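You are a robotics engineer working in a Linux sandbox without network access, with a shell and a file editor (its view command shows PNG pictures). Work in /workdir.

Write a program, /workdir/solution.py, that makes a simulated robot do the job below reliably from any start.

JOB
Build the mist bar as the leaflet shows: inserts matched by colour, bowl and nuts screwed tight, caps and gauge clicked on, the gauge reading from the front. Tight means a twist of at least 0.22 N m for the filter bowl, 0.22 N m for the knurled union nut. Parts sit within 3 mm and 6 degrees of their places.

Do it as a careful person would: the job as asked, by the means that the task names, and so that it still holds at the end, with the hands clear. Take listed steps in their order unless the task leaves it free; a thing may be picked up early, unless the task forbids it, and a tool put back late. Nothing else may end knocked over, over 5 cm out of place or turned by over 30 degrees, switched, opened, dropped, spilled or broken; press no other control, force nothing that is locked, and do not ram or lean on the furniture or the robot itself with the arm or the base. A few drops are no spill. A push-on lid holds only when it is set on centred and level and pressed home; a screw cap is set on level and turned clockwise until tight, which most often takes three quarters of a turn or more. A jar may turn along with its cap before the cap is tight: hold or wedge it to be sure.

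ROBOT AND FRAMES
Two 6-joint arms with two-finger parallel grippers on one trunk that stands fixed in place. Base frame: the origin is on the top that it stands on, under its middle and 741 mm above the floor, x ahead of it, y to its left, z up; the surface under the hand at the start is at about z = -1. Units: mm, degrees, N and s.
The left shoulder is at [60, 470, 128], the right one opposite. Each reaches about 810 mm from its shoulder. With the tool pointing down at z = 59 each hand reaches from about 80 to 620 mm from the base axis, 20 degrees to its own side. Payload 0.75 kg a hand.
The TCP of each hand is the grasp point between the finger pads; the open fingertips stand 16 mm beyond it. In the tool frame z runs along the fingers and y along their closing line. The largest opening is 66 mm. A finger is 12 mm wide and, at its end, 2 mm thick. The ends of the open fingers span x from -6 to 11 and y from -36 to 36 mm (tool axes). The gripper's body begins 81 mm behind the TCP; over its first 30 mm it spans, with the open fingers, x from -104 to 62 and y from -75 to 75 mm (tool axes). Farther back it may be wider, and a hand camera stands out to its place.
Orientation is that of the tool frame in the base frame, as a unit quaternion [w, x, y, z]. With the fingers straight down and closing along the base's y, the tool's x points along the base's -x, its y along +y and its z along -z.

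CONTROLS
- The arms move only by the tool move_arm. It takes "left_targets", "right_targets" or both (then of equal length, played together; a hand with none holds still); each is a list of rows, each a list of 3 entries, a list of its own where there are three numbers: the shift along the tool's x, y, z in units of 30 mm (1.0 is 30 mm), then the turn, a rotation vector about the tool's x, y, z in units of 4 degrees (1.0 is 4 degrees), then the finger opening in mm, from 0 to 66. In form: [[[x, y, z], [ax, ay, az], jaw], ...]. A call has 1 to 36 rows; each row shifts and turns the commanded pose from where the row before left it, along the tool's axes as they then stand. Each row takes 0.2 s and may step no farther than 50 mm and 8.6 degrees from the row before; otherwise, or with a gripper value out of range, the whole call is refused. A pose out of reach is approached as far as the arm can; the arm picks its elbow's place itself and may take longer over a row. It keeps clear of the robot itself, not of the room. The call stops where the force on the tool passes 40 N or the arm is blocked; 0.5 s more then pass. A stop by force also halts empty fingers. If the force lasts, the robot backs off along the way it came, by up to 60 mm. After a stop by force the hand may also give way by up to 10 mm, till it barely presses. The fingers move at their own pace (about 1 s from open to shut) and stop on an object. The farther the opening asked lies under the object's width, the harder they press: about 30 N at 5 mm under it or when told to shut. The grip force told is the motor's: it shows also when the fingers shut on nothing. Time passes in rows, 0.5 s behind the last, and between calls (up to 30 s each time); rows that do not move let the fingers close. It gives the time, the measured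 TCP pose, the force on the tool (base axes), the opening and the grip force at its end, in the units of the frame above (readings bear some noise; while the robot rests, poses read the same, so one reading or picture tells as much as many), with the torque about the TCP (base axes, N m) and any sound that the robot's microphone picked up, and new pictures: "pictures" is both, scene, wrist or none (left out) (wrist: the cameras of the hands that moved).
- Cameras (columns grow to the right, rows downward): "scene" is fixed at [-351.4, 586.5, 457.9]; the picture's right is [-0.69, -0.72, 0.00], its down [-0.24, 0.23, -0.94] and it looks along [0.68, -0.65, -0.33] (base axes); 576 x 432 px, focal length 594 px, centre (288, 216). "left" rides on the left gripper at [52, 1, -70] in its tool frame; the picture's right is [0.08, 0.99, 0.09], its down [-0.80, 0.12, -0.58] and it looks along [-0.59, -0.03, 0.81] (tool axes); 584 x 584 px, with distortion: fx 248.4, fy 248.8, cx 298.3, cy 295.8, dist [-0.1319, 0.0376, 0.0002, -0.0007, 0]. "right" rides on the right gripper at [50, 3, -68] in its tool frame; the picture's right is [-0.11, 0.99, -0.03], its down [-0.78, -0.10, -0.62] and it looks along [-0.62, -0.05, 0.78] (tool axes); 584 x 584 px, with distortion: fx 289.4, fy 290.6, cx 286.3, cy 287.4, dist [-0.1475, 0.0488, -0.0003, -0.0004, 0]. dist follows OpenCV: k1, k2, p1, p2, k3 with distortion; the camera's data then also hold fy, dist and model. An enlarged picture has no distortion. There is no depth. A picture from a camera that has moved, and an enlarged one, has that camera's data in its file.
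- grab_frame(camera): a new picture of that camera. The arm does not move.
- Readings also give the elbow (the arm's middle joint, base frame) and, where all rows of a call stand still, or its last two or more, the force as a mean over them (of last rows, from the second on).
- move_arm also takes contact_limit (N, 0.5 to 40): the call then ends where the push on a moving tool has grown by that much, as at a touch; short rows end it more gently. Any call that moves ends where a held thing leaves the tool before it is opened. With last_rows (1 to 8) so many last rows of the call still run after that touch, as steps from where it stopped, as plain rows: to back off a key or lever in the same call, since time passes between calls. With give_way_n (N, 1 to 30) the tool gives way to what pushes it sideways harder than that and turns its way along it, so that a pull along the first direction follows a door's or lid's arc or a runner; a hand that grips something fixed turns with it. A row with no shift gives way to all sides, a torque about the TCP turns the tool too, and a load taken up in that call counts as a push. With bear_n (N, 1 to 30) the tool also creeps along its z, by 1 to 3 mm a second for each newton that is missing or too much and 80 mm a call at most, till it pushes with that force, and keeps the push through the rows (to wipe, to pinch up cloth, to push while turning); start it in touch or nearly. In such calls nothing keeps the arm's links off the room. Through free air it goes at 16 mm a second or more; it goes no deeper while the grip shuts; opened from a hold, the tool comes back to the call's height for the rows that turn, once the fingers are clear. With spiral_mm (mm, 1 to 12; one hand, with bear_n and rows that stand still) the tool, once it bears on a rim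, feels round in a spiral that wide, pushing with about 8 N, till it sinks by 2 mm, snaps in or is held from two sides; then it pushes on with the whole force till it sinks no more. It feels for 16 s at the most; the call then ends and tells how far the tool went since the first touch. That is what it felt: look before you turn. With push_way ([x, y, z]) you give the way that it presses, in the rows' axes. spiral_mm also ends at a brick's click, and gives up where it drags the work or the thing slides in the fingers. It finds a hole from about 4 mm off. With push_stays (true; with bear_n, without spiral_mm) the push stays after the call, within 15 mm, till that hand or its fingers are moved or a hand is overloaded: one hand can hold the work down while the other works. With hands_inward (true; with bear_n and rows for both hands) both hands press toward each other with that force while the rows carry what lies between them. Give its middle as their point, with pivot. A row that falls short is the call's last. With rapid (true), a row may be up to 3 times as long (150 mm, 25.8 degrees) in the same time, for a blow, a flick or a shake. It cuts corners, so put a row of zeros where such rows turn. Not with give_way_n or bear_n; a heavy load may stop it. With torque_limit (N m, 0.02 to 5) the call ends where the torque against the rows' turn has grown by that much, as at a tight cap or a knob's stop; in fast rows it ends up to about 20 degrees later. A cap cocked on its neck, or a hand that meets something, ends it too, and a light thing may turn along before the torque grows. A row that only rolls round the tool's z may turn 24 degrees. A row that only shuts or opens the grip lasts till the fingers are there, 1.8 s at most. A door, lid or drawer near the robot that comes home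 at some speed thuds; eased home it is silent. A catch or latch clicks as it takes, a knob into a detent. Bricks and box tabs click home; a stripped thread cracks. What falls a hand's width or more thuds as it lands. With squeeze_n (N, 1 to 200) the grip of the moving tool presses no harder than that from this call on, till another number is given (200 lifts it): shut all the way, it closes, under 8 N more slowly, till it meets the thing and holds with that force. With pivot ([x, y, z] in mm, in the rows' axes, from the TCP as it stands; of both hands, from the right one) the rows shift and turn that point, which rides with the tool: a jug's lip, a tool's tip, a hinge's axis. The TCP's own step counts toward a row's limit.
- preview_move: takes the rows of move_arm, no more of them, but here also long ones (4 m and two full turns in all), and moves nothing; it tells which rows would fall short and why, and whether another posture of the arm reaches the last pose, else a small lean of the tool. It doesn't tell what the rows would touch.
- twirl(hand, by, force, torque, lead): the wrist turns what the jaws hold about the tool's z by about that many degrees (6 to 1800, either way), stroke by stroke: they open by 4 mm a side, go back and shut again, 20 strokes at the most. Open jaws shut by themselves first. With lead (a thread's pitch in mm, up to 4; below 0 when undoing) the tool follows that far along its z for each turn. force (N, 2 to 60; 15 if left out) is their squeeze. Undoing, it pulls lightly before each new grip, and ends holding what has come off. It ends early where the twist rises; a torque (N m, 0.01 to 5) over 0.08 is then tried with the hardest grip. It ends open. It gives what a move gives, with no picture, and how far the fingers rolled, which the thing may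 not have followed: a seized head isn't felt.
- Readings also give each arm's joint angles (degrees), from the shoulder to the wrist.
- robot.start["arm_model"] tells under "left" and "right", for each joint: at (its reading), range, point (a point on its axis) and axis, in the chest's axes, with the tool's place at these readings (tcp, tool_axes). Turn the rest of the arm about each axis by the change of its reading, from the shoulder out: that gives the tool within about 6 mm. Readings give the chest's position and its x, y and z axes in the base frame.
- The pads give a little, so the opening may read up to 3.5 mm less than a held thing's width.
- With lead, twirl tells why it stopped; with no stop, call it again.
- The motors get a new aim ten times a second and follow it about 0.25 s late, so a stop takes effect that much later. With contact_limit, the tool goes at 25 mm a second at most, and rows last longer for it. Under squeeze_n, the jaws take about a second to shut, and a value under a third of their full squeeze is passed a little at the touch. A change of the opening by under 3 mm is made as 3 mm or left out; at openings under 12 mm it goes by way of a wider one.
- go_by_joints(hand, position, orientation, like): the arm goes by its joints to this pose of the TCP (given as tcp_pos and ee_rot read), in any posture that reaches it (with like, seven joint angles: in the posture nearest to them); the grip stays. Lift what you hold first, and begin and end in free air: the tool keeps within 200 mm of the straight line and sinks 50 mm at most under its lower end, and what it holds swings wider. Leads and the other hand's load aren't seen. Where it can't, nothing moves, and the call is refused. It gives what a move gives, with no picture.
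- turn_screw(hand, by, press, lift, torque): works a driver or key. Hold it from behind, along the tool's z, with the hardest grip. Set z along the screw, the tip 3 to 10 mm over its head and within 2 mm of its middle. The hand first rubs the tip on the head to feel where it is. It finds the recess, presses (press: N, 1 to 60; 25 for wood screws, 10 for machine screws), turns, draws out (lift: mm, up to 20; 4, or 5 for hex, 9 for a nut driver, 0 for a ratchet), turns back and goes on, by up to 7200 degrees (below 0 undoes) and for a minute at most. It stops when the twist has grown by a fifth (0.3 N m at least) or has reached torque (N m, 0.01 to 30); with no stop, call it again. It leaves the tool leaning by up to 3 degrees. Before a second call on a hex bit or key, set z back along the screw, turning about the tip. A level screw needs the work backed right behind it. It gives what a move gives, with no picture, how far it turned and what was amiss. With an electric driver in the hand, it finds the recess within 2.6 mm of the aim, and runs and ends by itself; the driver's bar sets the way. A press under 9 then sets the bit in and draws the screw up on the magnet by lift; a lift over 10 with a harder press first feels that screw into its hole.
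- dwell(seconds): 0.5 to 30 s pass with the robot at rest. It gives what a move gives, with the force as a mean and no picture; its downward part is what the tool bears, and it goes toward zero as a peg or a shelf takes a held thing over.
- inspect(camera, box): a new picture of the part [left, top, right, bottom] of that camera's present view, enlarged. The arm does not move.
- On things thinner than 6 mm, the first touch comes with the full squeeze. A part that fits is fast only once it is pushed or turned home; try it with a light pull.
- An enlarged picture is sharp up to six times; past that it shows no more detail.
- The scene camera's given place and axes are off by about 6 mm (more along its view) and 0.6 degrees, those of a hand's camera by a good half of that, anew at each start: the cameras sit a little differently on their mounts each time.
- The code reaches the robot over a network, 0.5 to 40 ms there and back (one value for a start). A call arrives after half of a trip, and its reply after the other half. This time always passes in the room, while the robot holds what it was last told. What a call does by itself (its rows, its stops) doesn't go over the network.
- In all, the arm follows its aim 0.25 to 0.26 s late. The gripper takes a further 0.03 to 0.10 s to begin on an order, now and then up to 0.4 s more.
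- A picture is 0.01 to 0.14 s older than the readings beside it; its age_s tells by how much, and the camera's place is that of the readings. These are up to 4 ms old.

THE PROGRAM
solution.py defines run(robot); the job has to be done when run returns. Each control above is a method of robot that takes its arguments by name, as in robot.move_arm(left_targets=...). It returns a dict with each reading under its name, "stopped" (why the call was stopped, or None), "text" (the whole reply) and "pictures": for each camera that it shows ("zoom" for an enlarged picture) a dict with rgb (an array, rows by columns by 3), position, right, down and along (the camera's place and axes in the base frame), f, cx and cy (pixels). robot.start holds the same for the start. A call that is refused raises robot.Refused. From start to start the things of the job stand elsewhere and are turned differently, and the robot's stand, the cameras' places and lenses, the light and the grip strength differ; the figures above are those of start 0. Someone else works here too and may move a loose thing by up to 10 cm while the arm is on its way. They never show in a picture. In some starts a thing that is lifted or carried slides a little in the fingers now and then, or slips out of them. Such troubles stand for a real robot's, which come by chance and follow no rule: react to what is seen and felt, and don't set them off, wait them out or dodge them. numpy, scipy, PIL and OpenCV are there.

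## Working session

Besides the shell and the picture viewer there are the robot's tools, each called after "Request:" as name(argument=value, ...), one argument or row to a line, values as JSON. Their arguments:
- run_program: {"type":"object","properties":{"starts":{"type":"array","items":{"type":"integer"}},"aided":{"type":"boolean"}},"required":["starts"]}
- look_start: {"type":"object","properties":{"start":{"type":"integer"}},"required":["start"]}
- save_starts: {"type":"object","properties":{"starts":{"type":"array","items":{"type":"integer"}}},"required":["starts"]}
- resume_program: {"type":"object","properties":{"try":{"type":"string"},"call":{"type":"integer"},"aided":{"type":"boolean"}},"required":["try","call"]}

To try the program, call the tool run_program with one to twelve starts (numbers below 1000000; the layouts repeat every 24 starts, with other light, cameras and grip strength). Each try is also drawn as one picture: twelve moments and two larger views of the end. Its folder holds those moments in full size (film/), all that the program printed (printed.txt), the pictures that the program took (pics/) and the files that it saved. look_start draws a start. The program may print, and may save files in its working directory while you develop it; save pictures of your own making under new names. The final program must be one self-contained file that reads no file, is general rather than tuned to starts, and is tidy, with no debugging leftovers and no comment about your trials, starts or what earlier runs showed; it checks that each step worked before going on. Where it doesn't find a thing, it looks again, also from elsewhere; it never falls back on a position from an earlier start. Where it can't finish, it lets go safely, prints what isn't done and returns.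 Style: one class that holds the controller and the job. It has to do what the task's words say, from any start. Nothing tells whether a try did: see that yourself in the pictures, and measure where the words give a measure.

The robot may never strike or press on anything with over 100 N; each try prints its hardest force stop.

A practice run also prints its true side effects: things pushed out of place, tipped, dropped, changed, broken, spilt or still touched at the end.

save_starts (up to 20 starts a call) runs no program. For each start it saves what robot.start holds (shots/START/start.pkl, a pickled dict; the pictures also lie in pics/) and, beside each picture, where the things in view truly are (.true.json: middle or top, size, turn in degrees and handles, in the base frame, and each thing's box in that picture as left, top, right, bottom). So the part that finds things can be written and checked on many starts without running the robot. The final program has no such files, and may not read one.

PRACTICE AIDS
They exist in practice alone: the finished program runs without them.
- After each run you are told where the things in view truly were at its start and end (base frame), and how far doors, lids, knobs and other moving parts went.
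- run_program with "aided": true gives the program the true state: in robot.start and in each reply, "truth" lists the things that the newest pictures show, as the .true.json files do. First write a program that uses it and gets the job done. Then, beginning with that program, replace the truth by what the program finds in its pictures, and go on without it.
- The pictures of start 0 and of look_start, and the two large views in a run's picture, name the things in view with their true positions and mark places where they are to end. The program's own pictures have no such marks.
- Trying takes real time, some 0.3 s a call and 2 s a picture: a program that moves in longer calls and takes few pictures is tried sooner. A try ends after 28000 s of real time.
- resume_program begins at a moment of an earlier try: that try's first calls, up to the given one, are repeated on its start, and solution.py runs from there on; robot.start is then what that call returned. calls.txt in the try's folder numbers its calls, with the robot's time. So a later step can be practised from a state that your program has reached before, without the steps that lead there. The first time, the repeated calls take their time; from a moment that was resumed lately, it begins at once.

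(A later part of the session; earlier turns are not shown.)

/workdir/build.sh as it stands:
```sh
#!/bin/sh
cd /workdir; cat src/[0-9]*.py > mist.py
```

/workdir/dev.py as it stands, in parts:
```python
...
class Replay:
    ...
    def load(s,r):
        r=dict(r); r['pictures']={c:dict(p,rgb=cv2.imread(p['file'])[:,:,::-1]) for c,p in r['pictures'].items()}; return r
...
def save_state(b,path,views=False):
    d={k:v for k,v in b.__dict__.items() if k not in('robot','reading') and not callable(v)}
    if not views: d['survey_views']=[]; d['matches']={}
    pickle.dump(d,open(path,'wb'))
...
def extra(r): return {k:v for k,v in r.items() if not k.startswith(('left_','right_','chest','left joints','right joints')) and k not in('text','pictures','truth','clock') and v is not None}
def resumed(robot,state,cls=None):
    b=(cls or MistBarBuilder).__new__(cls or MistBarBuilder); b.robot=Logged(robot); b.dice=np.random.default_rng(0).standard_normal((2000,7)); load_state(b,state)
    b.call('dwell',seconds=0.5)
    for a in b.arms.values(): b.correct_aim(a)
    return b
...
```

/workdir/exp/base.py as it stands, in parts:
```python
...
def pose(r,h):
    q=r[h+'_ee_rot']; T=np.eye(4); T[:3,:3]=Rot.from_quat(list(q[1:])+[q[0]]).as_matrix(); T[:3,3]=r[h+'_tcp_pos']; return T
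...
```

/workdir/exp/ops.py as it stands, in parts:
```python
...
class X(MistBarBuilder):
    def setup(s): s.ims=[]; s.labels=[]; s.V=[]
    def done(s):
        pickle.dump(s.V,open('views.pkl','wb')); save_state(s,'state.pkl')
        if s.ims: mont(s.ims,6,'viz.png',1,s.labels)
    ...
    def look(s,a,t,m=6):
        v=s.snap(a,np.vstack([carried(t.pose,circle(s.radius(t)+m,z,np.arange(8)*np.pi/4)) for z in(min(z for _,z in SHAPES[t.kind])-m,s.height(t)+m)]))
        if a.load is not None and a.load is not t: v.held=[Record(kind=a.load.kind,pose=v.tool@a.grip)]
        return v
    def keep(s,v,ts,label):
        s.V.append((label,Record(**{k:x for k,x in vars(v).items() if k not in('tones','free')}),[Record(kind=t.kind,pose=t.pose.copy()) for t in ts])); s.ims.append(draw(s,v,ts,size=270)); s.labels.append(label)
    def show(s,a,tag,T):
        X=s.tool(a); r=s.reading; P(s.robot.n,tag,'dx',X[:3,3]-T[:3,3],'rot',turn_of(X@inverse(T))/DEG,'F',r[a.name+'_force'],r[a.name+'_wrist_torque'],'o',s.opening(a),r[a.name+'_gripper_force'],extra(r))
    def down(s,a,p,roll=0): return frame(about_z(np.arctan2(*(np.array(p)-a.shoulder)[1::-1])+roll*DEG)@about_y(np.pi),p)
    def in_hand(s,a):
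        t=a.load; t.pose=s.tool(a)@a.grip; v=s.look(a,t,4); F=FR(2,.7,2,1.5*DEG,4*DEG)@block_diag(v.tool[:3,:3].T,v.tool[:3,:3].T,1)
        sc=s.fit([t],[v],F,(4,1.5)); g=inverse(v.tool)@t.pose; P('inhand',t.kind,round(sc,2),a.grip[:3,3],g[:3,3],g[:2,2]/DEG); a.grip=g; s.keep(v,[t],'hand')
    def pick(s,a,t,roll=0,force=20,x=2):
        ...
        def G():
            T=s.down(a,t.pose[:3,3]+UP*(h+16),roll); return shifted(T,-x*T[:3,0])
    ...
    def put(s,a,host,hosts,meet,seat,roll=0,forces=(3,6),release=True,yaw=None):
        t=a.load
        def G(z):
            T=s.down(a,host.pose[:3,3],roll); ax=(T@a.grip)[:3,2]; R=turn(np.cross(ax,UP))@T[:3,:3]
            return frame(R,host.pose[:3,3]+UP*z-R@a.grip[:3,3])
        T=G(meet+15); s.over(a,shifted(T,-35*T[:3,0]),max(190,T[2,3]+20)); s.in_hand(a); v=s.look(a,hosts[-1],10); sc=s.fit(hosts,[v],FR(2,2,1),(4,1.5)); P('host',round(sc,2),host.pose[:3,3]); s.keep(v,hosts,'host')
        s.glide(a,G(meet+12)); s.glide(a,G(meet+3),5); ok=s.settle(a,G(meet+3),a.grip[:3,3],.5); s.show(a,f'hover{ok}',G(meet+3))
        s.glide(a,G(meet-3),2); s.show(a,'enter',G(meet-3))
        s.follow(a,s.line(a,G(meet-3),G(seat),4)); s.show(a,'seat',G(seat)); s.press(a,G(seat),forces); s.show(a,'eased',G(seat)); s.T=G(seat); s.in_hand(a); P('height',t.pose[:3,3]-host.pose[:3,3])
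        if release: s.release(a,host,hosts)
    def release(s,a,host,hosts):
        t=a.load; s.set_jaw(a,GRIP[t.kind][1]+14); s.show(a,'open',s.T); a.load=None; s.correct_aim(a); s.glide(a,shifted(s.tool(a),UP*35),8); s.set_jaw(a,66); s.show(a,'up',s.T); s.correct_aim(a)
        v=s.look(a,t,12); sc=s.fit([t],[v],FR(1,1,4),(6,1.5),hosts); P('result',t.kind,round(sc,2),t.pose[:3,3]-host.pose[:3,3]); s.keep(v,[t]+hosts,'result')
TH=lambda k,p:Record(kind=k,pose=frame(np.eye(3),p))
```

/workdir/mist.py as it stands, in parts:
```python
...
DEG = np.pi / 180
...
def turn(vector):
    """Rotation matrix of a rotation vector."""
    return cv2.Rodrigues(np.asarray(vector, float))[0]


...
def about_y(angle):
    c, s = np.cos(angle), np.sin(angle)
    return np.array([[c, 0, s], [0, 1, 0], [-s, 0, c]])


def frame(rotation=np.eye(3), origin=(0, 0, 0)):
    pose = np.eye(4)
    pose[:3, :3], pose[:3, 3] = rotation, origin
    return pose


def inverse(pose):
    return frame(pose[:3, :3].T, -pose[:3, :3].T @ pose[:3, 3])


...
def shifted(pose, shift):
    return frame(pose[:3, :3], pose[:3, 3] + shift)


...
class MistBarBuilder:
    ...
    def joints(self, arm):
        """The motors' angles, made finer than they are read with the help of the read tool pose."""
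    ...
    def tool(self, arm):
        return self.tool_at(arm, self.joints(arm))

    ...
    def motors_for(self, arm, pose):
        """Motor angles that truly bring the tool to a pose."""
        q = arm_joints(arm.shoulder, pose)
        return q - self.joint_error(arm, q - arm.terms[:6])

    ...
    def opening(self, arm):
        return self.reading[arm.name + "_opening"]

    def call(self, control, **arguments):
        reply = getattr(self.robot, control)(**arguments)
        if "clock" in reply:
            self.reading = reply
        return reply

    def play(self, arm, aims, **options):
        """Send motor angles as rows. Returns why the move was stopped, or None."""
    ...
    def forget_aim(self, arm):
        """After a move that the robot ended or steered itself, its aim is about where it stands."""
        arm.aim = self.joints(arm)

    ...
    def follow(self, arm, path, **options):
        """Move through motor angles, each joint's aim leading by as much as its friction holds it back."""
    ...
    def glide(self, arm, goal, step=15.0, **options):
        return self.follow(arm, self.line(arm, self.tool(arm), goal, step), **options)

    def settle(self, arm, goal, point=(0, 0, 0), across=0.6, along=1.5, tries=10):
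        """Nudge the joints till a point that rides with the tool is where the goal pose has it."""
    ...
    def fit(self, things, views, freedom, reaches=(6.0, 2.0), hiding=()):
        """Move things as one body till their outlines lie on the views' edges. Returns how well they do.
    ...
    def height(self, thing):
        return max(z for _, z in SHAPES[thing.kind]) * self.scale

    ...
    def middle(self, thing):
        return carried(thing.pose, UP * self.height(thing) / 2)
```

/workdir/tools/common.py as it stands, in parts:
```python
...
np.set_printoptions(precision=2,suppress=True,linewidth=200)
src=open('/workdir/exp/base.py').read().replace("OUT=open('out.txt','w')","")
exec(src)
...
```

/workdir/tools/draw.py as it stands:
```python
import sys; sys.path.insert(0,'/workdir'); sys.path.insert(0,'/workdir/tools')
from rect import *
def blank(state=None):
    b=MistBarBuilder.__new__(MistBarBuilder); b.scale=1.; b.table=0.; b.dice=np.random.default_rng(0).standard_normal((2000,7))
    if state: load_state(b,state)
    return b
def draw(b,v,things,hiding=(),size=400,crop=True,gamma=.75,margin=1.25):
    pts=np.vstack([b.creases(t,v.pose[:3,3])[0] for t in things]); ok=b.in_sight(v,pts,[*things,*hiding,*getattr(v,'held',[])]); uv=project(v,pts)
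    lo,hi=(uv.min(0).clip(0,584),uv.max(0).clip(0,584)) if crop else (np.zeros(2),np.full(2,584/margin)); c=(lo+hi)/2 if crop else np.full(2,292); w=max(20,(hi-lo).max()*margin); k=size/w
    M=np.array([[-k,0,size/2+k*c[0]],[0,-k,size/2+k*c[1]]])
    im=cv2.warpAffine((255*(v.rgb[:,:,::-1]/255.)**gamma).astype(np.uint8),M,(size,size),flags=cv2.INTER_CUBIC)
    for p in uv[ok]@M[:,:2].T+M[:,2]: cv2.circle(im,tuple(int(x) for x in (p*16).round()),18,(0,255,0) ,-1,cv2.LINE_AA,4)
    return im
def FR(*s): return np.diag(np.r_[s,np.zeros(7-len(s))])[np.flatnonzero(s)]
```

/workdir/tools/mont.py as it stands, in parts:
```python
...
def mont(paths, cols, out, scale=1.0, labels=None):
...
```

View /workdir/viz/a.png

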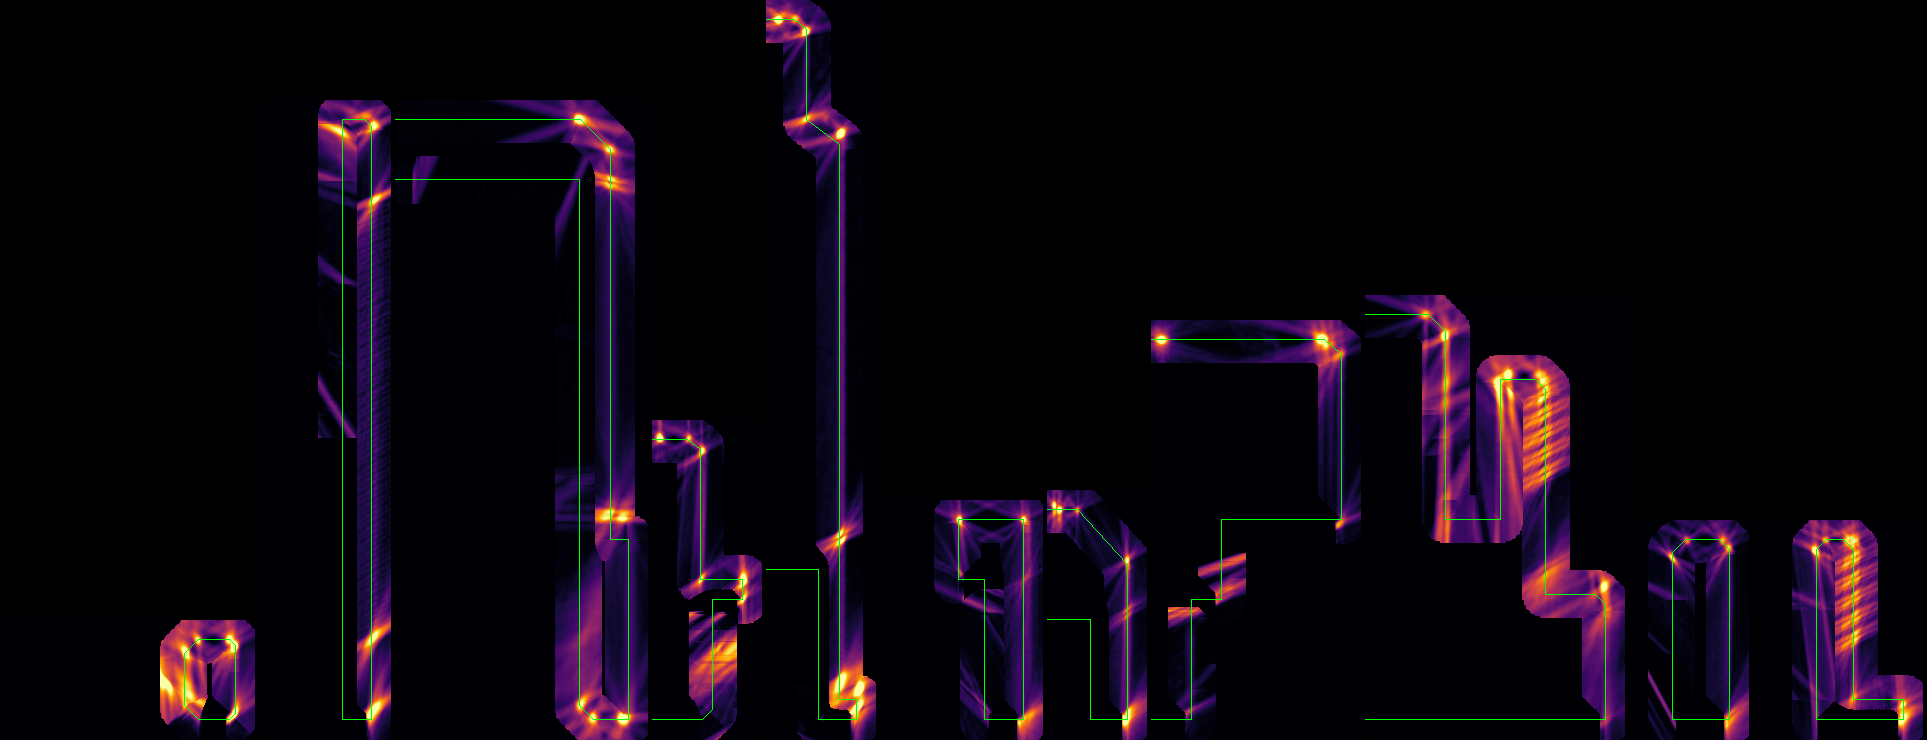

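```bash
cd /workdir && cat > src/05_shapes.py <<'E'

# Profiles (radius, height) at nominal size. The bar's necks count their height from the bench.
SHAPES = {
    "seal": [(20.8, 0), (24.4, 0.6), (24.4, 7.3), (20.8, 8), (19.5, 6.7), (19.5, 1.5)],
    "screen": [(12.4, 0.8), (12.4, 8.1), (12.4, 52), (12.4, 59.2), (11.3, 60), (9.3, 58.6), (9.3, 1.4)],
    "bowl": [(20.7, 0), (24, 0), (24, 20), (22.4, 20.3), (22.4, 57), (19.3, 60), (0, 60), (0, 54), (19.5, 54),
             (19.5, 1.5)],
    "insert": [(0, 0), (6.9, 1), (6.9, 12), (10.1, 12), (10.1, 13.9), (5.9, 13.9), (5.9, 26.8), (4.6, 28), (1.7, 28),
               (0, 28)],
    "riser": [(6.3, 0), (10.2, 1.1), (10.2, 3.1), (8.4, 3.9), (8.4, 58.5), (5, 60), (4.95, 68.8), (3.9, 70), (2.2, 70),
              (0, 70), (0, 18), (6.3, 18)],
    "nut": [(11.5, 1), (15.2, 0), (15.3, 20), (8.9, 20), (8.9, 14.6), (11.5, 14)],
    "cap": [(5.3, 0), (9, 0), (9, 15.9), (4, 20.9), (2.2, 20.9), (0, 20.9), (0, 10.6), (5.3, 10.6)],
    "gauge": [(0, 0), (4.9, 1), (4.9, 12), (8, 12), (8, 20), (20, 20), (20, 36.5), (18, 38), (2, 38), (0, 38)],
    "filter": [(0, 35), (25, 35), (25, 47.9), (19, 49), (18.8, 68.4), (15.3, 69), (14.2, 67.7), (14.2, 50), (9, 50),
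               (9, 72.8), (7, 75), (0, 75)],
    "socket": [(5.3, 45), (10.9, 44.7), (10.9, 62.3), (10.3, 63), (6.8, 63), (5.3, 61.3)],
    "port": [(7.2, 45), (15.9, 45), (15.9, 46.5), (10.9, 47), (11, 62.7), (8.2, 63), (7.2, 61.9)],
}
E
./build.sh; cat > /tmp/c1.py <<'E'
import sys; sys.path.insert(0,'/workdir/tools')
from draw import *
V=pickle.load(open('/workdir/runs/014_start0/views.pkl','rb')); b=blank(); rng=np.random.default_rng(0)
for l,v,ts in V:
    if l not in('hand','far','near','host') or len(ts)>1: continue
    R=[];t0=time.time()
    F=FR(2,.7,2,1.5*DEG,4*DEG)@block_diag(v.tool[:3,:3].T,v.tool[:3,:3].T,1) if l=='hand' else FR(3,3,2)
    for k in range(8):
        d=rng.uniform(-1,1,len(F))@F; t=Record(kind=ts[0].kind,pose=ts[0].pose.copy()); m=b.middle(t); t.pose=frame(turn(d[3:6]),m+d[:3])@shifted(t.pose,-m)
        sc=b.fit([t],[v],F,(6,3,1.5)); g=inverse(v.tool)@t.pose if l=='hand' else t.pose; R.append([sc,*g[:3,3],*g[:2,2]/DEG])
    print(l,t.kind,np.median(R,0),np.std(R,0),round((time.time()-t0)/8,2))
E
python /tmp/c1.py
```

```text
far insert [   0.53  248.91 -218.6     8.77    0.      0.  ] [0.   0.04 0.04 0.16 0.   0.  ] 0.04
near insert [   0.54  248.94 -218.54    8.9     0.      0.  ] [0.01 0.02 0.02 0.05 0.   0.  ] 0.03
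hand insert [ 0.55  0.46 -0.33 33.21  0.65 -0.17] [0.01 0.06 0.03 0.16 0.14 0.07] 0.02
hand insert [ 0.59  0.48 -0.36 33.2   0.61 -0.1 ] [0.01 0.03 0.04 0.06 0.05 0.1 ] 0.02
host port [   0.55  275.   -101.38   -1.07    0.      0.  ] [0.   0.01 0.01 0.08 0.   0.  ] 0.03
hand insert [ 0.54  1.48 -0.58 30.7   1.68  0.45] [0.02 0.04 0.1  0.07 0.08 0.21] 0.02
far riser [  0.67 355.14 -61.72  -0.69   0.     0.  ] [0.   0.03 0.03 0.1  0.   0.  ] 0.04
near riser [  0.67 354.98 -61.57  -1.18   0.     0.  ] [0.01 0.02 0.03 0.06 0.   0.  ] 0.04
hand riser [ 0.56  0.91  0.1  55.07  0.04 -0.66] [0.01 0.03 0.02 0.08 0.05 0.01] 0.04
hand riser [ 0.52  0.87  0.06 55.16  0.   -0.6 ] [0.01 0.04 0.01 0.14 0.08 0.02] 0.03
hand riser [ 0.52  0.84 -0.37 54.18  0.31 -0.05] [0.   0.04 0.02 0.1  0.04 0.01] 0.03
far nut [   0.48  348.11 -242.61    8.73    0.      0.  ] [0.   0.02 0.01 0.07 0.   0.  ] 0.03
near nut [   0.42  348.11 -242.15    8.5     0.      0.  ] [0.   0.02 0.02 0.06 0.   0.  ] 0.03
hand nut [ 0.45  0.6  -0.48 22.9  -0.25  0.03] [0.01 0.18 0.06 0.16 0.22 0.15] 0.03
hand nut [ 0.44  0.25 -0.51 23.2   0.16  0.2 ] [0.   0.1  0.04 0.09 0.12 0.13] 0.03
hand nut [ 0.11  0.15 -0.47 27.74 -6.5  -0.14] [0.   0.78 0.67 1.7  2.84 0.84] 0.02
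```

```bash
cd /workdir && python - <<'E'
p='/workdir/exp/ops.py'; s=open(p).read()
s=s.replace("T=G(meet+15); s.over","top=max(meet,max(h.pose[2,3]+s.height(h) for h in hosts)-host.pose[2,3]); T=G(top+15); s.over")
s=s.replace("s.glide(a,G(meet+12)); s.glide(a,G(meet+3),5)","s.glide(a,G(top+10)); s.settle(a,G(top+8),a.grip[:3,3],1.2,3); s.glide(a,G(meet+3),5)")
open(p,'w').write(s)
E
cat > solution.py <<'E'
import sys; sys.path.insert(0,'/workdir/exp')
from ops import *
def run(robot):
    b=resumed(robot,'/workdir/state/s0.pkl',X); b.setup(); a=b.arms['right']
    try:
        port=TH('port',[274.8,-102.1,-.5]); ins=TH('insert',[248.5,-219.5,9]); ris=TH('riser',[354,-63,-.7]); nut=TH('nut',[347.7,-242,9]); cap=TH('cap',[284,-236,9])
        b.things=[port,ins,ris,nut,cap]
        b.pick(a,ins); b.put(a,port,[port],63,51)
        b.pick(a,ris); b.put(a,port,[port,ins],79,65)
        b.pick(a,nut,x=0); b.put(a,port,[port,ins,ris],110,60,release=False,forces=(3,))
        save_state(b,'pre.pkl'); P('saved at',b.robot.n)
        for k in range(3):
            r=b.call('twirl',hand=a.name,by=540,force=25,torque=.3,lead=2); b.forget_aim(a); b.show(a,'twirl',b.T); P(r['text'][-400:]); b.in_hand(a); P('height',nut.pose[:3,3]-port.pose[:3,3])
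        b.release(a,port,[port,ins,ris])
        b.pick(a,cap); b.put(a,port,[port,ins,nut,ris],135,125,forces=(3,6,9,12,15,18,21,24))
    finally: b.done()
E
```

```text
(no output)
```

Request:
resume_program(
  try="010_start0",
  call=48,
)

```text
start 0: the program ran to its end; ended at 315 s after 155 calls; force stops 0; side effects: none; picture: runs/016_start0/film.png
truly, at the start (base frame, mm): filter seal middle [212.0, 324.0, 23.0], turned -161.0 degrees; filter screen middle [427.0, 164.0, 29.0], turned 101.0 degrees; flow insert middle [198.0, -338.0, 23.0], turned -68.0 degrees; riser tube middle [351.0, -60.0, 34.0], turned -122.0 degrees; flow insert middle [246.0, -218.0, 23.0], turned -67.0 degrees; riser tube middle [154.0, -38.0, 34.0], turned 45.0 degrees; flow insert middle [211.0, -279.0, 23.0], turned -130.0 degrees; riser tube middle [528.0, -279.0, 34.0], turned -95.0 degrees; filter bowl middle [295.0, 355.0, 33.0], turned -109.0 degrees; pressure gauge middle [319.0, 146.0, 18.0], turned -30.0 degrees; knurled union nut middle [346.0, -241.0, 19.0], turned 122.0 degrees; mist cap middle [282.0, -235.0, 19.0], turned -11.0 degrees; knurled union nut middle [326.0, -311.0, 19.0], turned -35.0 degrees; mist cap middle [274.0, -293.0, 19.0], turned 137.0 degrees; knurled union nut middle [312.0, -372.0, 19.0], turned 91.0 degrees; mist cap middle [241.0, -348.0, 19.0], turned -161.0 degrees
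truly, at the end (base frame, mm): filter seal middle [212.0, 324.0, 23.0], turned -161.0 degrees; filter screen middle [427.0, 164.0, 29.0], turned 101.0 degrees; flow insert middle [198.0, -338.0, 23.0], turned -68.0 degrees; riser tube middle [163.0, -159.0, 10.0], turned -56.0 degrees; flow insert middle [267.0, -121.0, 55.0], turned -80.0 degrees; riser tube middle [154.0, -38.0, 34.0], turned 45.0 degrees; flow insert middle [211.0, -279.0, 23.0], turned -130.0 degrees; riser tube middle [528.0, -279.0, 34.0], turned -95.0 degrees; filter bowl middle [295.0, 355.0, 33.0], turned -109.0 degrees; pressure gauge middle [319.0, 146.0, 18.0], turned -30.0 degrees; knurled union nut middle [139.0, -177.0, 14.0], turned 128.0 degrees; mist cap middle [212.0, -70.0, 8.0], turned -8.0 degrees; knurled union nut middle [326.0, -311.0, 19.0], turned -35.0 degrees; mist cap middle [274.0, -293.0, 19.0], turned 137.0 degrees; knurled union nut middle [312.0, -372.0, 19.0], turned 91.0 degrees; mist cap middle [241.0, -348.0, 19.0], turned -161.0 degrees
```

```bash
cd /workdir && d=$(ls -d runs/* | tail -1); echo $d; grep -v -E '^(far|near)| (at|shut|lift|up|eased|open) dx' $d/out.txt; cp $d/viz.png viz/a.png
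```

```text
runs/016_start0
inhand insert 0.59 [ 2.23  0.21 32.2 ] [ 2.02 -0.48 31.94] [0.34 0.33]
inhand insert 0.6 [ 2.02 -0.48 31.94] [ 2.08 -0.48 31.89] [0.31 0.27]
host 0.55 [ 275.2  -101.28   -1.27]
24 hoverTrue dx [-0.28 -0.13 -0.53] rot [-0.14  0.06 -0.05] F [1.5, 2.0, -3.5] [-0.09, 0.08, -0.01] o 10.8 17.6 {}
25 enter dx [-0.43  0.47  2.56] rot [ 0.2  -0.14  0.09] F [1.3, 1.7, 3.6] [-0.16, 0.18, -0.01] o 10.8 18.1 {}
26 seat dx [-0.16  0.19  0.84] rot [ 0.09 -0.16  0.12] F [-0.3, -0.3, 6.3] [-0.21, 0.12, 0.01] o 10.8 17.8 {}
27 press3 dx [-0.16  0.19  0.45] rot [ 0.14 -0.15  0.1 ] F [0.8, 4.5, 15.1] [-0.24, 0.13, 0.0] o 10.8 18.1 {}
28 press6 dx [-0.16  0.28  0.45] rot [ 0.15 -0.15  0.1 ] F [1.4, 4.1, 16.0] [-0.23, 0.1, -0.02] o 10.8 18.4 {}
inhand insert 0.5 [ 2.08 -0.48 31.89] [ 1.99 -0.52 31.61] [0.56 0.33]
height [ 0.15  0.09 51.61]
result insert 0.58 [ 0.01  0.07 51.98]
inhand riser 0.56 [ 3.   -0.58 51.32] [ 2.11 -0.42 52.08] [-0.14  0.03]
inhand riser 0.53 [ 2.11 -0.42 52.08] [ 2.21 -0.42 51.99] [-0.16  0.05]
host 0.38 [ 275.37 -101.15   -1.08]
64 hoverTrue dx [ 0.16 -0.13  1.09] rot [ 0.25 -0.07 -0.09] F [1.2, -0.6, -0.5] [-0.09, 0.0, 0.07] o 15.7 17.9 {}
65 enter dx [1.2  1.13 3.17] rot [ 0.38 -0.28 -0.13] F [1.0, 1.5, 4.8] [-0.15, 0.16, 0.06] o 15.7 18.5 {}
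66 seat dx [0.27 0.24 0.16] rot [ 0.15 -0.1  -0.03] F [1.5, 2.3, 6.1] [-0.22, 0.11, -0.06] o 15.7 17.9 {}
67 press3 dx [0.27 0.24 0.16] rot [ 0.15 -0.1  -0.03] F [-0.4, -1.8, 10.3] [0.16, -0.08, 0.03] o 15.7 18.1 {}
68 press6 dx [ 0.17  0.24 -0.12] rot [ 0.13 -0.08 -0.03] F [2.1, 4.1, 16.4] [-0.26, 0.11, 0.04] o 15.7 18.4 {}
inhand riser 0.53 [ 2.21 -0.42 51.99] [ 2.97 -0.45 52.02] [-1.47  0.05]
height [-0.17 -0.78 64.89]
result riser 0.48 [-0.74 -1.47 64.63]
inhand nut 0.47 [-0.32 -0.12 20.07] [-0.29 -0.39 19.88] [0.1  0.03]
inhand nut 0.45 [-0.29 -0.39 19.88] [-0.72 -0.45 20.27] [0.51 0.22]
host 0.38 [ 275.14 -101.41    0.61]
104 hoverFalse dx [ 0.33  0.19 -0.79] rot [-0.05 -0.12  0.05] F [-2.5, -5.6, -0.6] [-0.17, 0.12, 0.01] o 30.8 17.3 {}
105 enter dx [0.17 0.91 2.13] rot [ 0.37 -0.18 -0.07] F [1.3, 1.7, 4.6] [-0.19, 0.06, -0.01] o 30.8 17.3 {}
106 seat dx [0.43 0.61 1.25] rot [ 0.24 -0.15 -0.15] F [1.1, 3.1, 4.6] [-0.07, 0.05, -0.04] o 29.7 16.6 {}
107 press3 dx [ 0.64  0.7  -1.03] rot [ 0.17 -0.07 -0.23] F [0.1, 1.6, 5.2] [-0.04, -0.07, -0.03] o 29.7 15.9 {}
inhand nut 0.25 [-0.72 -0.45 20.27] [ 1.   -0.31 18.58] [-9.98  0.23]
height [-0.52 -0.8  60.66]
saved at 109
110 twirl dx [  6.73  -7.07 -16.97] rot [ -1.86  -0.27 -51.91] F [-0.9, -7.4, 0.7] [0.2, -0.09, 0.03] o 39.2 24.1 {'stopped': 'the grip shut on nothing', 'fingers rolled': 150.0, 'strokes': 2}
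, -7.4, 0.7]
right_mean force: [-0.22, -7.66, 1.01]
right_wrist_torque: [0.2, -0.09, 0.03]
right_opening: 39.2
right_gripper_force: 24.1
right_joint angles: [59.5, 19.9, 0.0, 95.3, -1.8, 66.6, 53.8]
right_elbow: [140.0, -334.1, 390.0]
chest position: [-0.0, 0.1, 127.9]
chest axes: [[1.0, 0.0, 0.0], [0.0, 1.0, 0.0], [0.0, 0.0, 1.0]]
fingers rolled: 150.0
strokes: 2
stopped: the grip shut on nothing
inhand nut 0.06 [ 1.   -0.31 18.58] [-1.14 -0.48 17.76] [-8.36  0.24]
height [ 6.76 -7.99 45.46]
112 twirl dx [  6.62  -7.07 -16.97] rot [ -1.87  -0.28 -51.95] F [-0.1, -7.9, -0.1] [0.11, -0.11, 0.09] o 39.2 24.4 {'stopped': 'the jaws are shut, and hold nothing', 'fingers rolled': 0.0, 'strokes': 0}
1]
right_mean force: [-0.34, -7.08, 0.08]
right_wrist_torque: [0.11, -0.11, 0.09]
right_opening: 39.2
right_gripper_force: 24.4
right_joint angles: [59.5, 19.9, 0.0, 95.3, -1.8, 66.6, 53.9]
right_elbow: [140.0, -334.1, 390.0]
chest position: [-0.0, 0.1, 127.9]
chest axes: [[1.0, 0.0, 0.0], [0.0, 1.0, 0.0], [0.0, 0.0, 1.0]]
fingers rolled: 0.0
strokes: 0
stopped: the jaws are shut, and hold nothing
inhand nut 0.05 [-1.14 -0.48 17.76] [-0.   -0.45 17.67] [-10.86   0.06]
height [ 5.61 -8.16 45.58]
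114 twirl dx [  6.63  -7.07 -16.97] rot [ -1.87  -0.27 -52.02] F [-0.9, -7.8, 0.1] [0.13, -0.11, 0.11] o 39.2 24.0 {'stopped': 'the jaws are shut, and hold nothing', 'fingers rolled': 0.0, 'strokes': 0}
]
right_mean force: [-0.06, -6.83, -0.64]
right_wrist_torque: [0.13, -0.11, 0.11]
right_opening: 39.2
right_gripper_force: 24.0
right_joint angles: [59.5, 19.9, 0.0, 95.3, -1.8, 66.6, 53.9]
right_elbow: [140.0, -334.1, 390.0]
chest position: [-0.0, 0.1, 127.9]
chest axes: [[1.0, 0.0, 0.0], [0.0, 1.0, 0.0], [0.0, 0.0, 1.0]]
fingers rolled: 0.0
strokes: 0
stopped: the jaws are shut, and hold nothing
inhand nut 0.06 [-0.   -0.45 17.67] [-1.03 -0.43 17.45] [-8.15  0.13]
height [ 6.63 -8.05 45.77]
result nut 0.1 [ 6.22 -9.33 40.46]
inhand cap 0.59 [ 1.45 -0.09 17.97] [ 1.22 -0.4  18.04] [ 0.35 -0.66]
inhand cap 0.6 [ 1.22 -0.4  18.04] [ 1.29 -0.42 17.98] [ 0.3  -0.57]
host 0.16 [ 275.03 -101.56    0.61]
139 hoverTrue dx [ 0.06 -0.11 -1.21] rot [ 0.07  0.04 -0.01] F [3.8, 7.0, 2.8] [-0.21, 0.07, -0.01] o 17.0 17.1 {}
140 enter dx [ 0.06 -1.1  -0.04] rot [ 0.07 -0.03 -0.04] F [1.1, 2.3, 4.0] [-0.15, 0.13, -0.01] o 17.0 17.3 {}
141 seat dx [ 0.32 -0.28 -0.24] rot [-0.15  0.12 -0.05] F [0.8, 1.6, 2.9] [-0.19, 0.1, -0.02] o 17.0 17.2 {}
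142 press3 dx [ 0.11 -0.98 -3.14] rot [-0.36  0.16 -0.09] F [1.0, 2.4, 3.7] [-0.17, 0.12, 0.02] o 17.0 17.8 {}
143 press6 dx [-0.68 -1.94 -6.44] rot [-0.67  0.4  -0.15] F [1.4, 2.3, 3.9] [-0.05, 0.04, 0.02] o 17.0 17.5 {}
144 press9 dx [ -0.99  -2.63 -10.54] rot [-1.24  0.74 -0.16] F [-2.0, -1.5, 1.4] [0.18, -0.16, 0.04] o 17.0 17.7 {}
145 press12 dx [ -1.6   -2.23 -12.94] rot [-1.5   0.92 -0.18] F [0.3, 0.6, 4.3] [-0.11, 0.08, 0.01] o 17.0 17.2 {}
146 press15 dx [ -2.29  -3.   -16.53] rot [-1.9   1.16 -0.17] F [-0.4, -1.7, 1.9] [0.06, -0.06, -0.01] o 17.0 17.8 {}
147 press18 dx [ -2.4   -3.6  -17.94] rot [-2.2   1.23 -0.21] F [0.5, 1.4, 3.1] [-0.06, 0.02, 0.02] o 17.0 17.8 {}
148 press21 dx [ -3.    -3.86 -22.52] rot [-2.74  1.66 -0.23] F [-0.7, -1.2, 1.4] [0.16, -0.16, 0.02] o 17.0 17.2 {}
149 press24 dx [ -3.52  -4.85 -24.41] rot [-2.95  1.79 -0.24] F [0.9, 2.2, 3.1] [-0.17, 0.14, 0.01] o 17.0 17.4 {}
inhand cap 0.64 [ 1.29 -0.42 17.98] [ 1.23 -0.43 18.09] [ 0.28 -0.48]
height [ -3.8   -6.01 100.71]
result cap 0.11 [-4.81 -5.95 92.27]
```

```bash
cd /workdir && python - <<'E'
import sys; sys.path.insert(0,'/workdir/tools')
from draw import *
V=pickle.load(open('/workdir/runs/016_start0/views.pkl','rb')); b=blank()
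mont([draw(b,v,ts,size=380) for l,v,ts in [V[i] for i in (12,13,17,18,19,20,23)]],4,'viz/a.png')
E
```

```text
(no output)
```

View /workdir/viz/a.png

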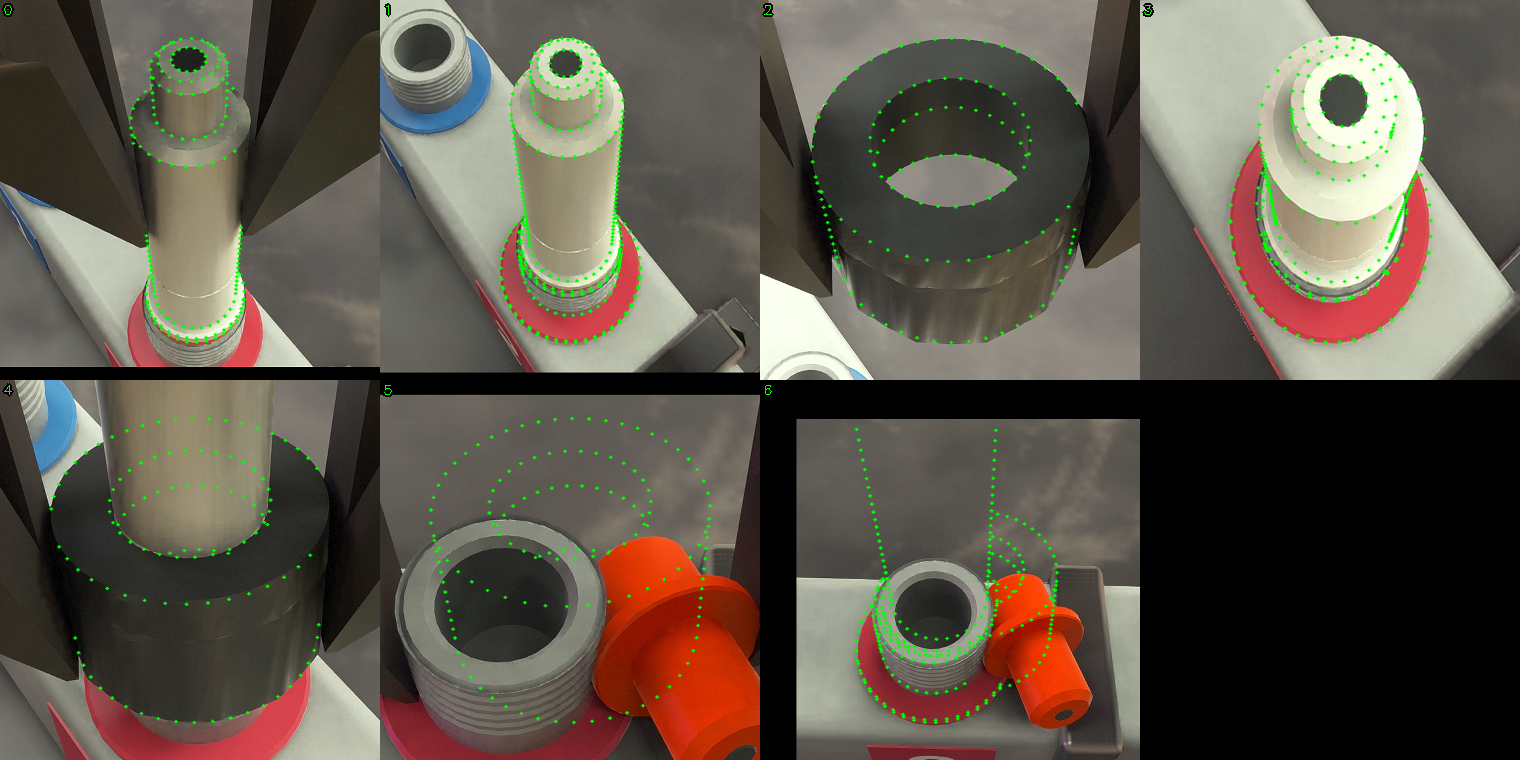

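```bash
cd /workdir
cat > solution.py <<'E'
import sys; sys.path.insert(0,'/workdir/exp')
from ops import *
def run(robot):
    b=resumed(robot,'/workdir/runs/016_start0/pre.pkl',X); b.setup(); a=b.arms['right']; port,ins,ris,nut,cap=b.things
    for t in(port,ins,ris): t.pose[2,3]-=1.7
    ris.pose[:2,3]=port.pose[:2,3]
    def see():
        nut.pose=frame(np.eye(3),np.r_[port.pose[:2,3],nut.pose[2,3]]); v=b.look(a,nut,6); sc=b.fit([nut],[v],FR(.5,.5,3,.05,.05),(5,2,1),[ris]); P('nut',round(sc,2),nut.pose[:3,3]-port.pose[:3,3],nut.pose[:2,2]/DEG); b.keep(v,[nut],'n')
    try:
        see()
        for k in range(3): b.follow(a,[b.motors_for(a,shifted(b.T,[0,0,-3-2*k]))]); b.show(a,'lower',b.T); see()
        b.play(a,[b.joints(a)+DRAG*[0,1.3,0,0,0,0]])
        for k in range(8):
            b.play(a,[a.aim+np.r_[0,0,0,0,0,10*DEG],a.aim+np.r_[0,0,0,0,0,20*DEG]]); b.show(a,'roll',b.T)
            if k%4==3: see()
        save_state(b,'pre.pkl'); P('saved at',b.robot.n)
    finally: b.done()
E
```

```text
(no output)
```

Request:
resume_program(
  try="016_start0",
  call=109,
)

```text
start 0: the program crashed; ended at 168 s after 3 calls; force stops 0; side effects: mb riser0 is still touched; picture: runs/017_start0/film.png
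truly, at the start (base frame, mm): filter seal middle [212.0, 324.0, 23.0], turned -161.0 degrees; filter screen middle [427.0, 164.0, 29.0], turned 101.0 degrees; flow insert middle [198.0, -338.0, 23.0], turned -68.0 degrees; riser tube middle [351.0, -60.0, 34.0], turned -122.0 degrees; flow insert middle [246.0, -218.0, 23.0], turned -67.0 degrees; riser tube middle [154.0, -38.0, 34.0], turned 45.0 degrees; flow insert middle [211.0, -279.0, 23.0], turned -130.0 degrees; riser tube middle [528.0, -279.0, 34.0], turned -95.0 degrees; filter bowl middle [295.0, 355.0, 33.0], turned -109.0 degrees; pressure gauge middle [319.0, 146.0, 18.0], turned -30.0 degrees; knurled union nut middle [346.0, -241.0, 19.0], turned 122.0 degrees; mist cap middle [282.0, -235.0, 19.0], turned -11.0 degrees; knurled union nut middle [326.0, -311.0, 19.0], turned -35.0 degrees; mist cap middle [274.0, -293.0, 19.0], turned 137.0 degrees; knurled union nut middle [312.0, -372.0, 19.0], turned 91.0 degrees; mist cap middle [241.0, -348.0, 19.0], turned -161.0 degrees
truly, at the end (base frame, mm): filter seal middle [212.0, 324.0, 23.0], turned -161.0 degrees; filter screen middle [427.0, 164.0, 29.0], turned 101.0 degrees; flow insert middle [198.0, -338.0, 23.0], turned -68.0 degrees; riser tube middle [271.0, -101.0, 115.0], turned -116.0 degrees; flow insert middle [272.0, -101.0, 64.0], turned -60.0 degrees; riser tube middle [154.0, -38.0, 34.0], turned 45.0 degrees; flow insert middle [211.0, -279.0, 23.0], turned -130.0 degrees; riser tube middle [528.0, -279.0, 34.0], turned -95.0 degrees; filter bowl middle [295.0, 355.0, 33.0], turned -109.0 degrees; pressure gauge middle [319.0, 146.0, 18.0], turned -30.0 degrees; knurled union nut middle [346.0, -241.0, 19.0], turned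 122.0 degrees; mist cap middle [282.0, -235.0, 19.0], turned -11.0 degrees; knurled union nut middle [326.0, -311.0, 19.0], turned -35.0 degrees; mist cap middle [274.0, -293.0, 19.0], turned 137.0 degrees; knurled union nut middle [312.0, -372.0, 19.0], turned 91.0 degrees; mist cap middle [241.0, -348.0, 19.0], turned -161.0 degrees
Traceback (most recent call last):
  File "solution.py", line 11, in run
    for k in range(3): b.follow(a,[b.motors_for(a,shifted(b.T,[0,0,-3-2*k]))]); b.show(a,'lower',b.T); see()
                       ~~~~~~~~^^^^^^^^^^^^^^^^^^^^^^^^^^^^^^^^^^^^^^^^^^^^^^^
  File "/workdir/mist.py", line 316, in follow
    return self.play(arm, aims, **options)
           ~~~~~~~~~^^^^^^^^^^^^^^^^^^^^^^
  File "/workdir/mist.py", line 270, in play
    reply = self.call("move_arm", **{arm.name + "_targets": rows}, **options)
  File "/workdir/mist.py", line 256, in call
    reply = getattr(self.robot, control)(**arguments)
  File "/workdir/dev.py", line 21, in f
    try: r=getattr(s._r,name)(**kw)
           ~~~~~~~~~~~~~~~~~~^^^^^^
Refused: row 1 steps farther than a row can; nothing moved
```

```bash
cd /workdir && d=$(ls -d runs/* | tail -1); echo $d; cat $d/out.txt; cp $d/viz.png viz/a.png
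```

```text
runs/017_start0
nut 0.15 [-0.35  0.74 61.17] [ 0.67 -0.31]
```

View /workdir/viz/a.png

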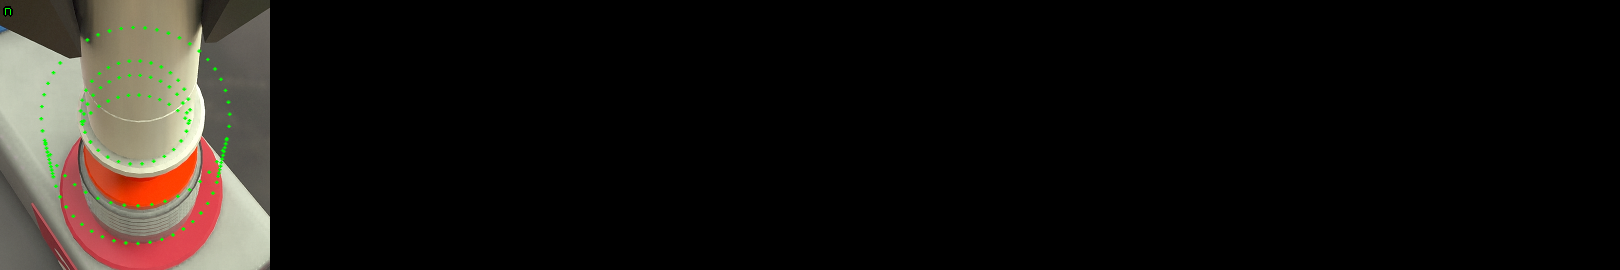

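Request:
resume_program(
  try="016_start0",
  call=157,
)

```text
start 0: the program ran to its end; ended at 231 s after 19 calls; force stops 0; side effects: mb nut0 is still touched; picture: runs/018_start0/film.png
truly, at the start (base frame, mm): filter seal middle [212.0, 324.0, 23.0], turned -161.0 degrees; filter screen middle [427.0, 164.0, 29.0], turned 101.0 degrees; flow insert middle [198.0, -338.0, 23.0], turned -68.0 degrees; riser tube middle [351.0, -60.0, 34.0], turned -122.0 degrees; flow insert middle [246.0, -218.0, 23.0], turned -67.0 degrees; riser tube middle [154.0, -38.0, 34.0], turned 45.0 degrees; flow insert middle [211.0, -279.0, 23.0], turned -130.0 degrees; riser tube middle [528.0, -279.0, 34.0], turned -95.0 degrees; filter bowl middle [295.0, 355.0, 33.0], turned -109.0 degrees; pressure gauge middle [319.0, 146.0, 18.0], turned -30.0 degrees; knurled union nut middle [346.0, -241.0, 19.0], turned 122.0 degrees; mist cap middle [282.0, -235.0, 19.0], turned -11.0 degrees; knurled union nut middle [326.0, -311.0, 19.0], turned -35.0 degrees; mist cap middle [274.0, -293.0, 19.0], turned 137.0 degrees; knurled union nut middle [312.0, -372.0, 19.0], turned 91.0 degrees; mist cap middle [241.0, -348.0, 19.0], turned -161.0 degrees
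truly, at the end (base frame, mm): filter seal middle [212.0, 324.0, 23.0], turned -161.0 degrees; filter screen middle [427.0, 164.0, 29.0], turned 101.0 degrees; flow insert middle [198.0, -338.0, 23.0], turned -68.0 degrees; riser tube middle [270.0, -91.0, 102.0], turned 115.0 degrees; riser tube middle [154.0, -38.0, 34.0], turned 45.0 degrees; flow insert middle [211.0, -279.0, 23.0], turned -130.0 degrees; riser tube middle [528.0, -279.0, 34.0], turned -95.0 degrees; filter bowl middle [295.0, 355.0, 33.0], turned -109.0 degrees; pressure gauge middle [319.0, 146.0, 18.0], turned -30.0 degrees; knurled union nut middle [271.0, -98.0, 73.0], turned -29.0 degrees; mist cap middle [282.0, -235.0, 19.0], turned -11.0 degrees; knurled union nut middle [326.0, -311.0, 19.0], turned -35.0 degrees; mist cap middle [274.0, -293.0, 19.0], turned 137.0 degrees; knurled union nut middle [312.0, -372.0, 19.0], turned 91.0 degrees; mist cap middle [241.0, -348.0, 19.0], turned -161.0 degrees; outlet parts board middle [294.0, -296.0, 9.0], turned -102.0 degrees
```

```bash
cd /workdir; d=$(ls -d runs/* | tail -1); echo $d; cat $d/out.txt; cp $d/viz.png viz/a.png
```

```text
runs/018_start0
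nut 0.29 [-0.12 -0.03 62.29] [3.95 6.2 ]
3 lower dx [ 0.73  0.87 -0.95] rot [ 0.17 -0.11 -0.11] F [1.7, 1.7, 3.8] [-0.12, 0.15, -0.01] o 29.7 17.1 {}
nut 0.19 [ 1.5  -0.29 62.76] [-5.8   4.74]
5 lower dx [-0.06 -0.19 -5.37] rot [ 0.08 -0.17  0.19] F [-1.9, -3.2, 1.3] [0.18, -0.09, 0.05] o 29.7 17.2 {}
nut 0.2 [-0.78  1.07 60.43] [ 0.92 -8.93]
7 lower dx [-0.23  0.61 -5.73] rot [ 0.28 -0.09  0.06] F [0.9, 1.9, 2.8] [-0.19, 0.09, 0.05] o 29.7 17.6 {}
nut 0.23 [-0.49  0.74 60.76] [-0.79 -9.27]
10 roll dx [ 0.18  0.39 -5.96] rot [  0.14  -0.25 -19.64] F [-2.2, -4.3, -0.2] [0.17, -0.04, 0.03] o 29.7 17.2 {}
11 roll dx [ 0.46  0.01 -6.05] rot [ -0.06  -0.29 -39.15] F [0.6, -0.8, 1.8] [-0.25, 0.1, 0.0] o 29.7 17.4 {}
12 roll dx [ 0.36  0.11 -6.04] rot [ -0.2   -0.28 -59.73] F [-0.5, -1.3, 1.3] [-0.09, 0.13, -0.01] o 29.7 17.6 {}
13 roll dx [ 0.58  0.31 -6.04] rot [ -0.25  -0.36 -79.54] F [0.1, -0.2, 3.5] [-0.2, 0.06, 0.03] o 29.7 17.9 {}
nut 0.19 [ 0.8  -0.39 61.17] [-7.52  1.15]
15 roll dx [ 0.39  0.31 -6.04] rot [ -0.45  -0.37 -99.4 ] F [-0.5, 0.6, 2.5] [-0.25, 0.08, 0.02] o 29.7 17.3 {}
16 roll dx [ 0.28  0.11 -6.04] rot [  -0.65   -0.55 -119.39] F [0.6, 0.0, 2.7] [-0.18, 0.07, 0.02] o 29.7 17.5 {}
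17 roll dx [-0.01  0.43 -6.03] rot [  -0.92   -0.38 -139.3 ] F [-0.3, -1.1, 2.7] [-0.18, 0.05, 0.04] o 29.7 16.9 {}
18 roll dx [-0.23  0.6  -5.94] rot [  -1.05   -0.6  -159.35] F [-1.6, -1.2, 2.4] [-0.17, 0.01, 0.05] o 29.7 17.0 {}
nut 0.13 [ 0.46  0.66 63.32] [ 0.5  -2.66]
saved at 19
```

View /workdir/viz/a.png

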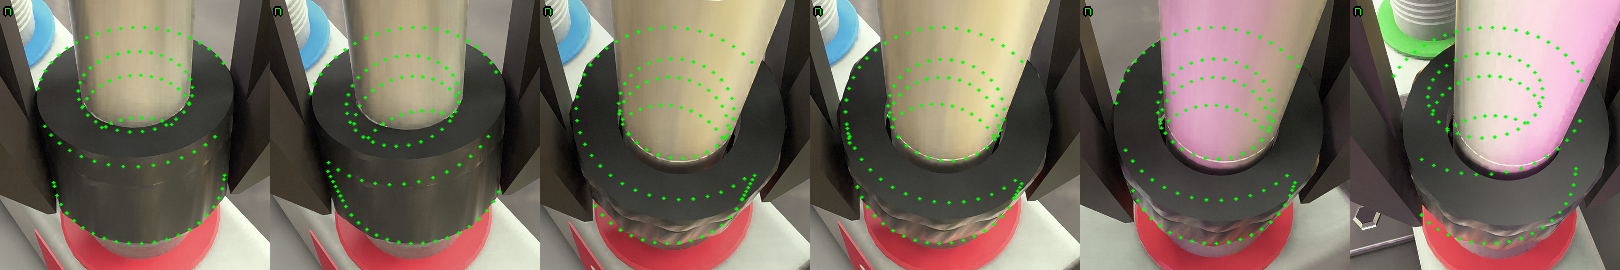

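```bash
cd /workdir && cat > solution.py <<'E'
import sys; sys.path.insert(0,'/workdir/exp')
from ops import *
def run(robot):
    b=resumed(robot,'/workdir/runs/016_start0/pre.pkl',X); b.setup(); a=b.arms['right']; port,ins,ris,nut,cap=b.things
    a.aim=b.joints(a)+DRAG*[0,1,0,0,0,0]
    for t in(port,ins,ris): t.pose[2,3]-=1.7
    ris.pose[:2,3]=port.pose[:2,3]; a.grip=frame(about_y(np.pi),[-.5,-.4,20])
    def see():
        nut.pose=b.tool(a)@a.grip; v=b.look(a,nut,12); sc=b.fit([nut],[v],FR(.5,.5,1,.03,.03),(3,1),[ris]); a.grip=inverse(v.tool)@nut.pose; P('nut',round(sc,2),nut.pose[:3,3]-port.pose[:3,3],nut.pose[:2,2]/DEG,a.grip[:3,3],b.reading['right_force'],b.opening(a),extra(b.reading)); b.keep(v,[nut,port],'n')
    try:
        see()
        for z in (90,78,70,67,65,64,63,62,61,60,59):
            T=b.down(a,port.pose[:3,3]+UP*(z+20)); T=shifted(T,T[:3,:3]@[.5,.4,0]); b.glide(a,T,3); b.settle(a,T,along=.8,tries=4); P(z,b.robot.n,end=' ') if 0 else P(z,b.robot.n,b.tool(a)[:3,3]-T[:3,3]); see()
    finally: b.done()
E
```

```text
(no output)
```

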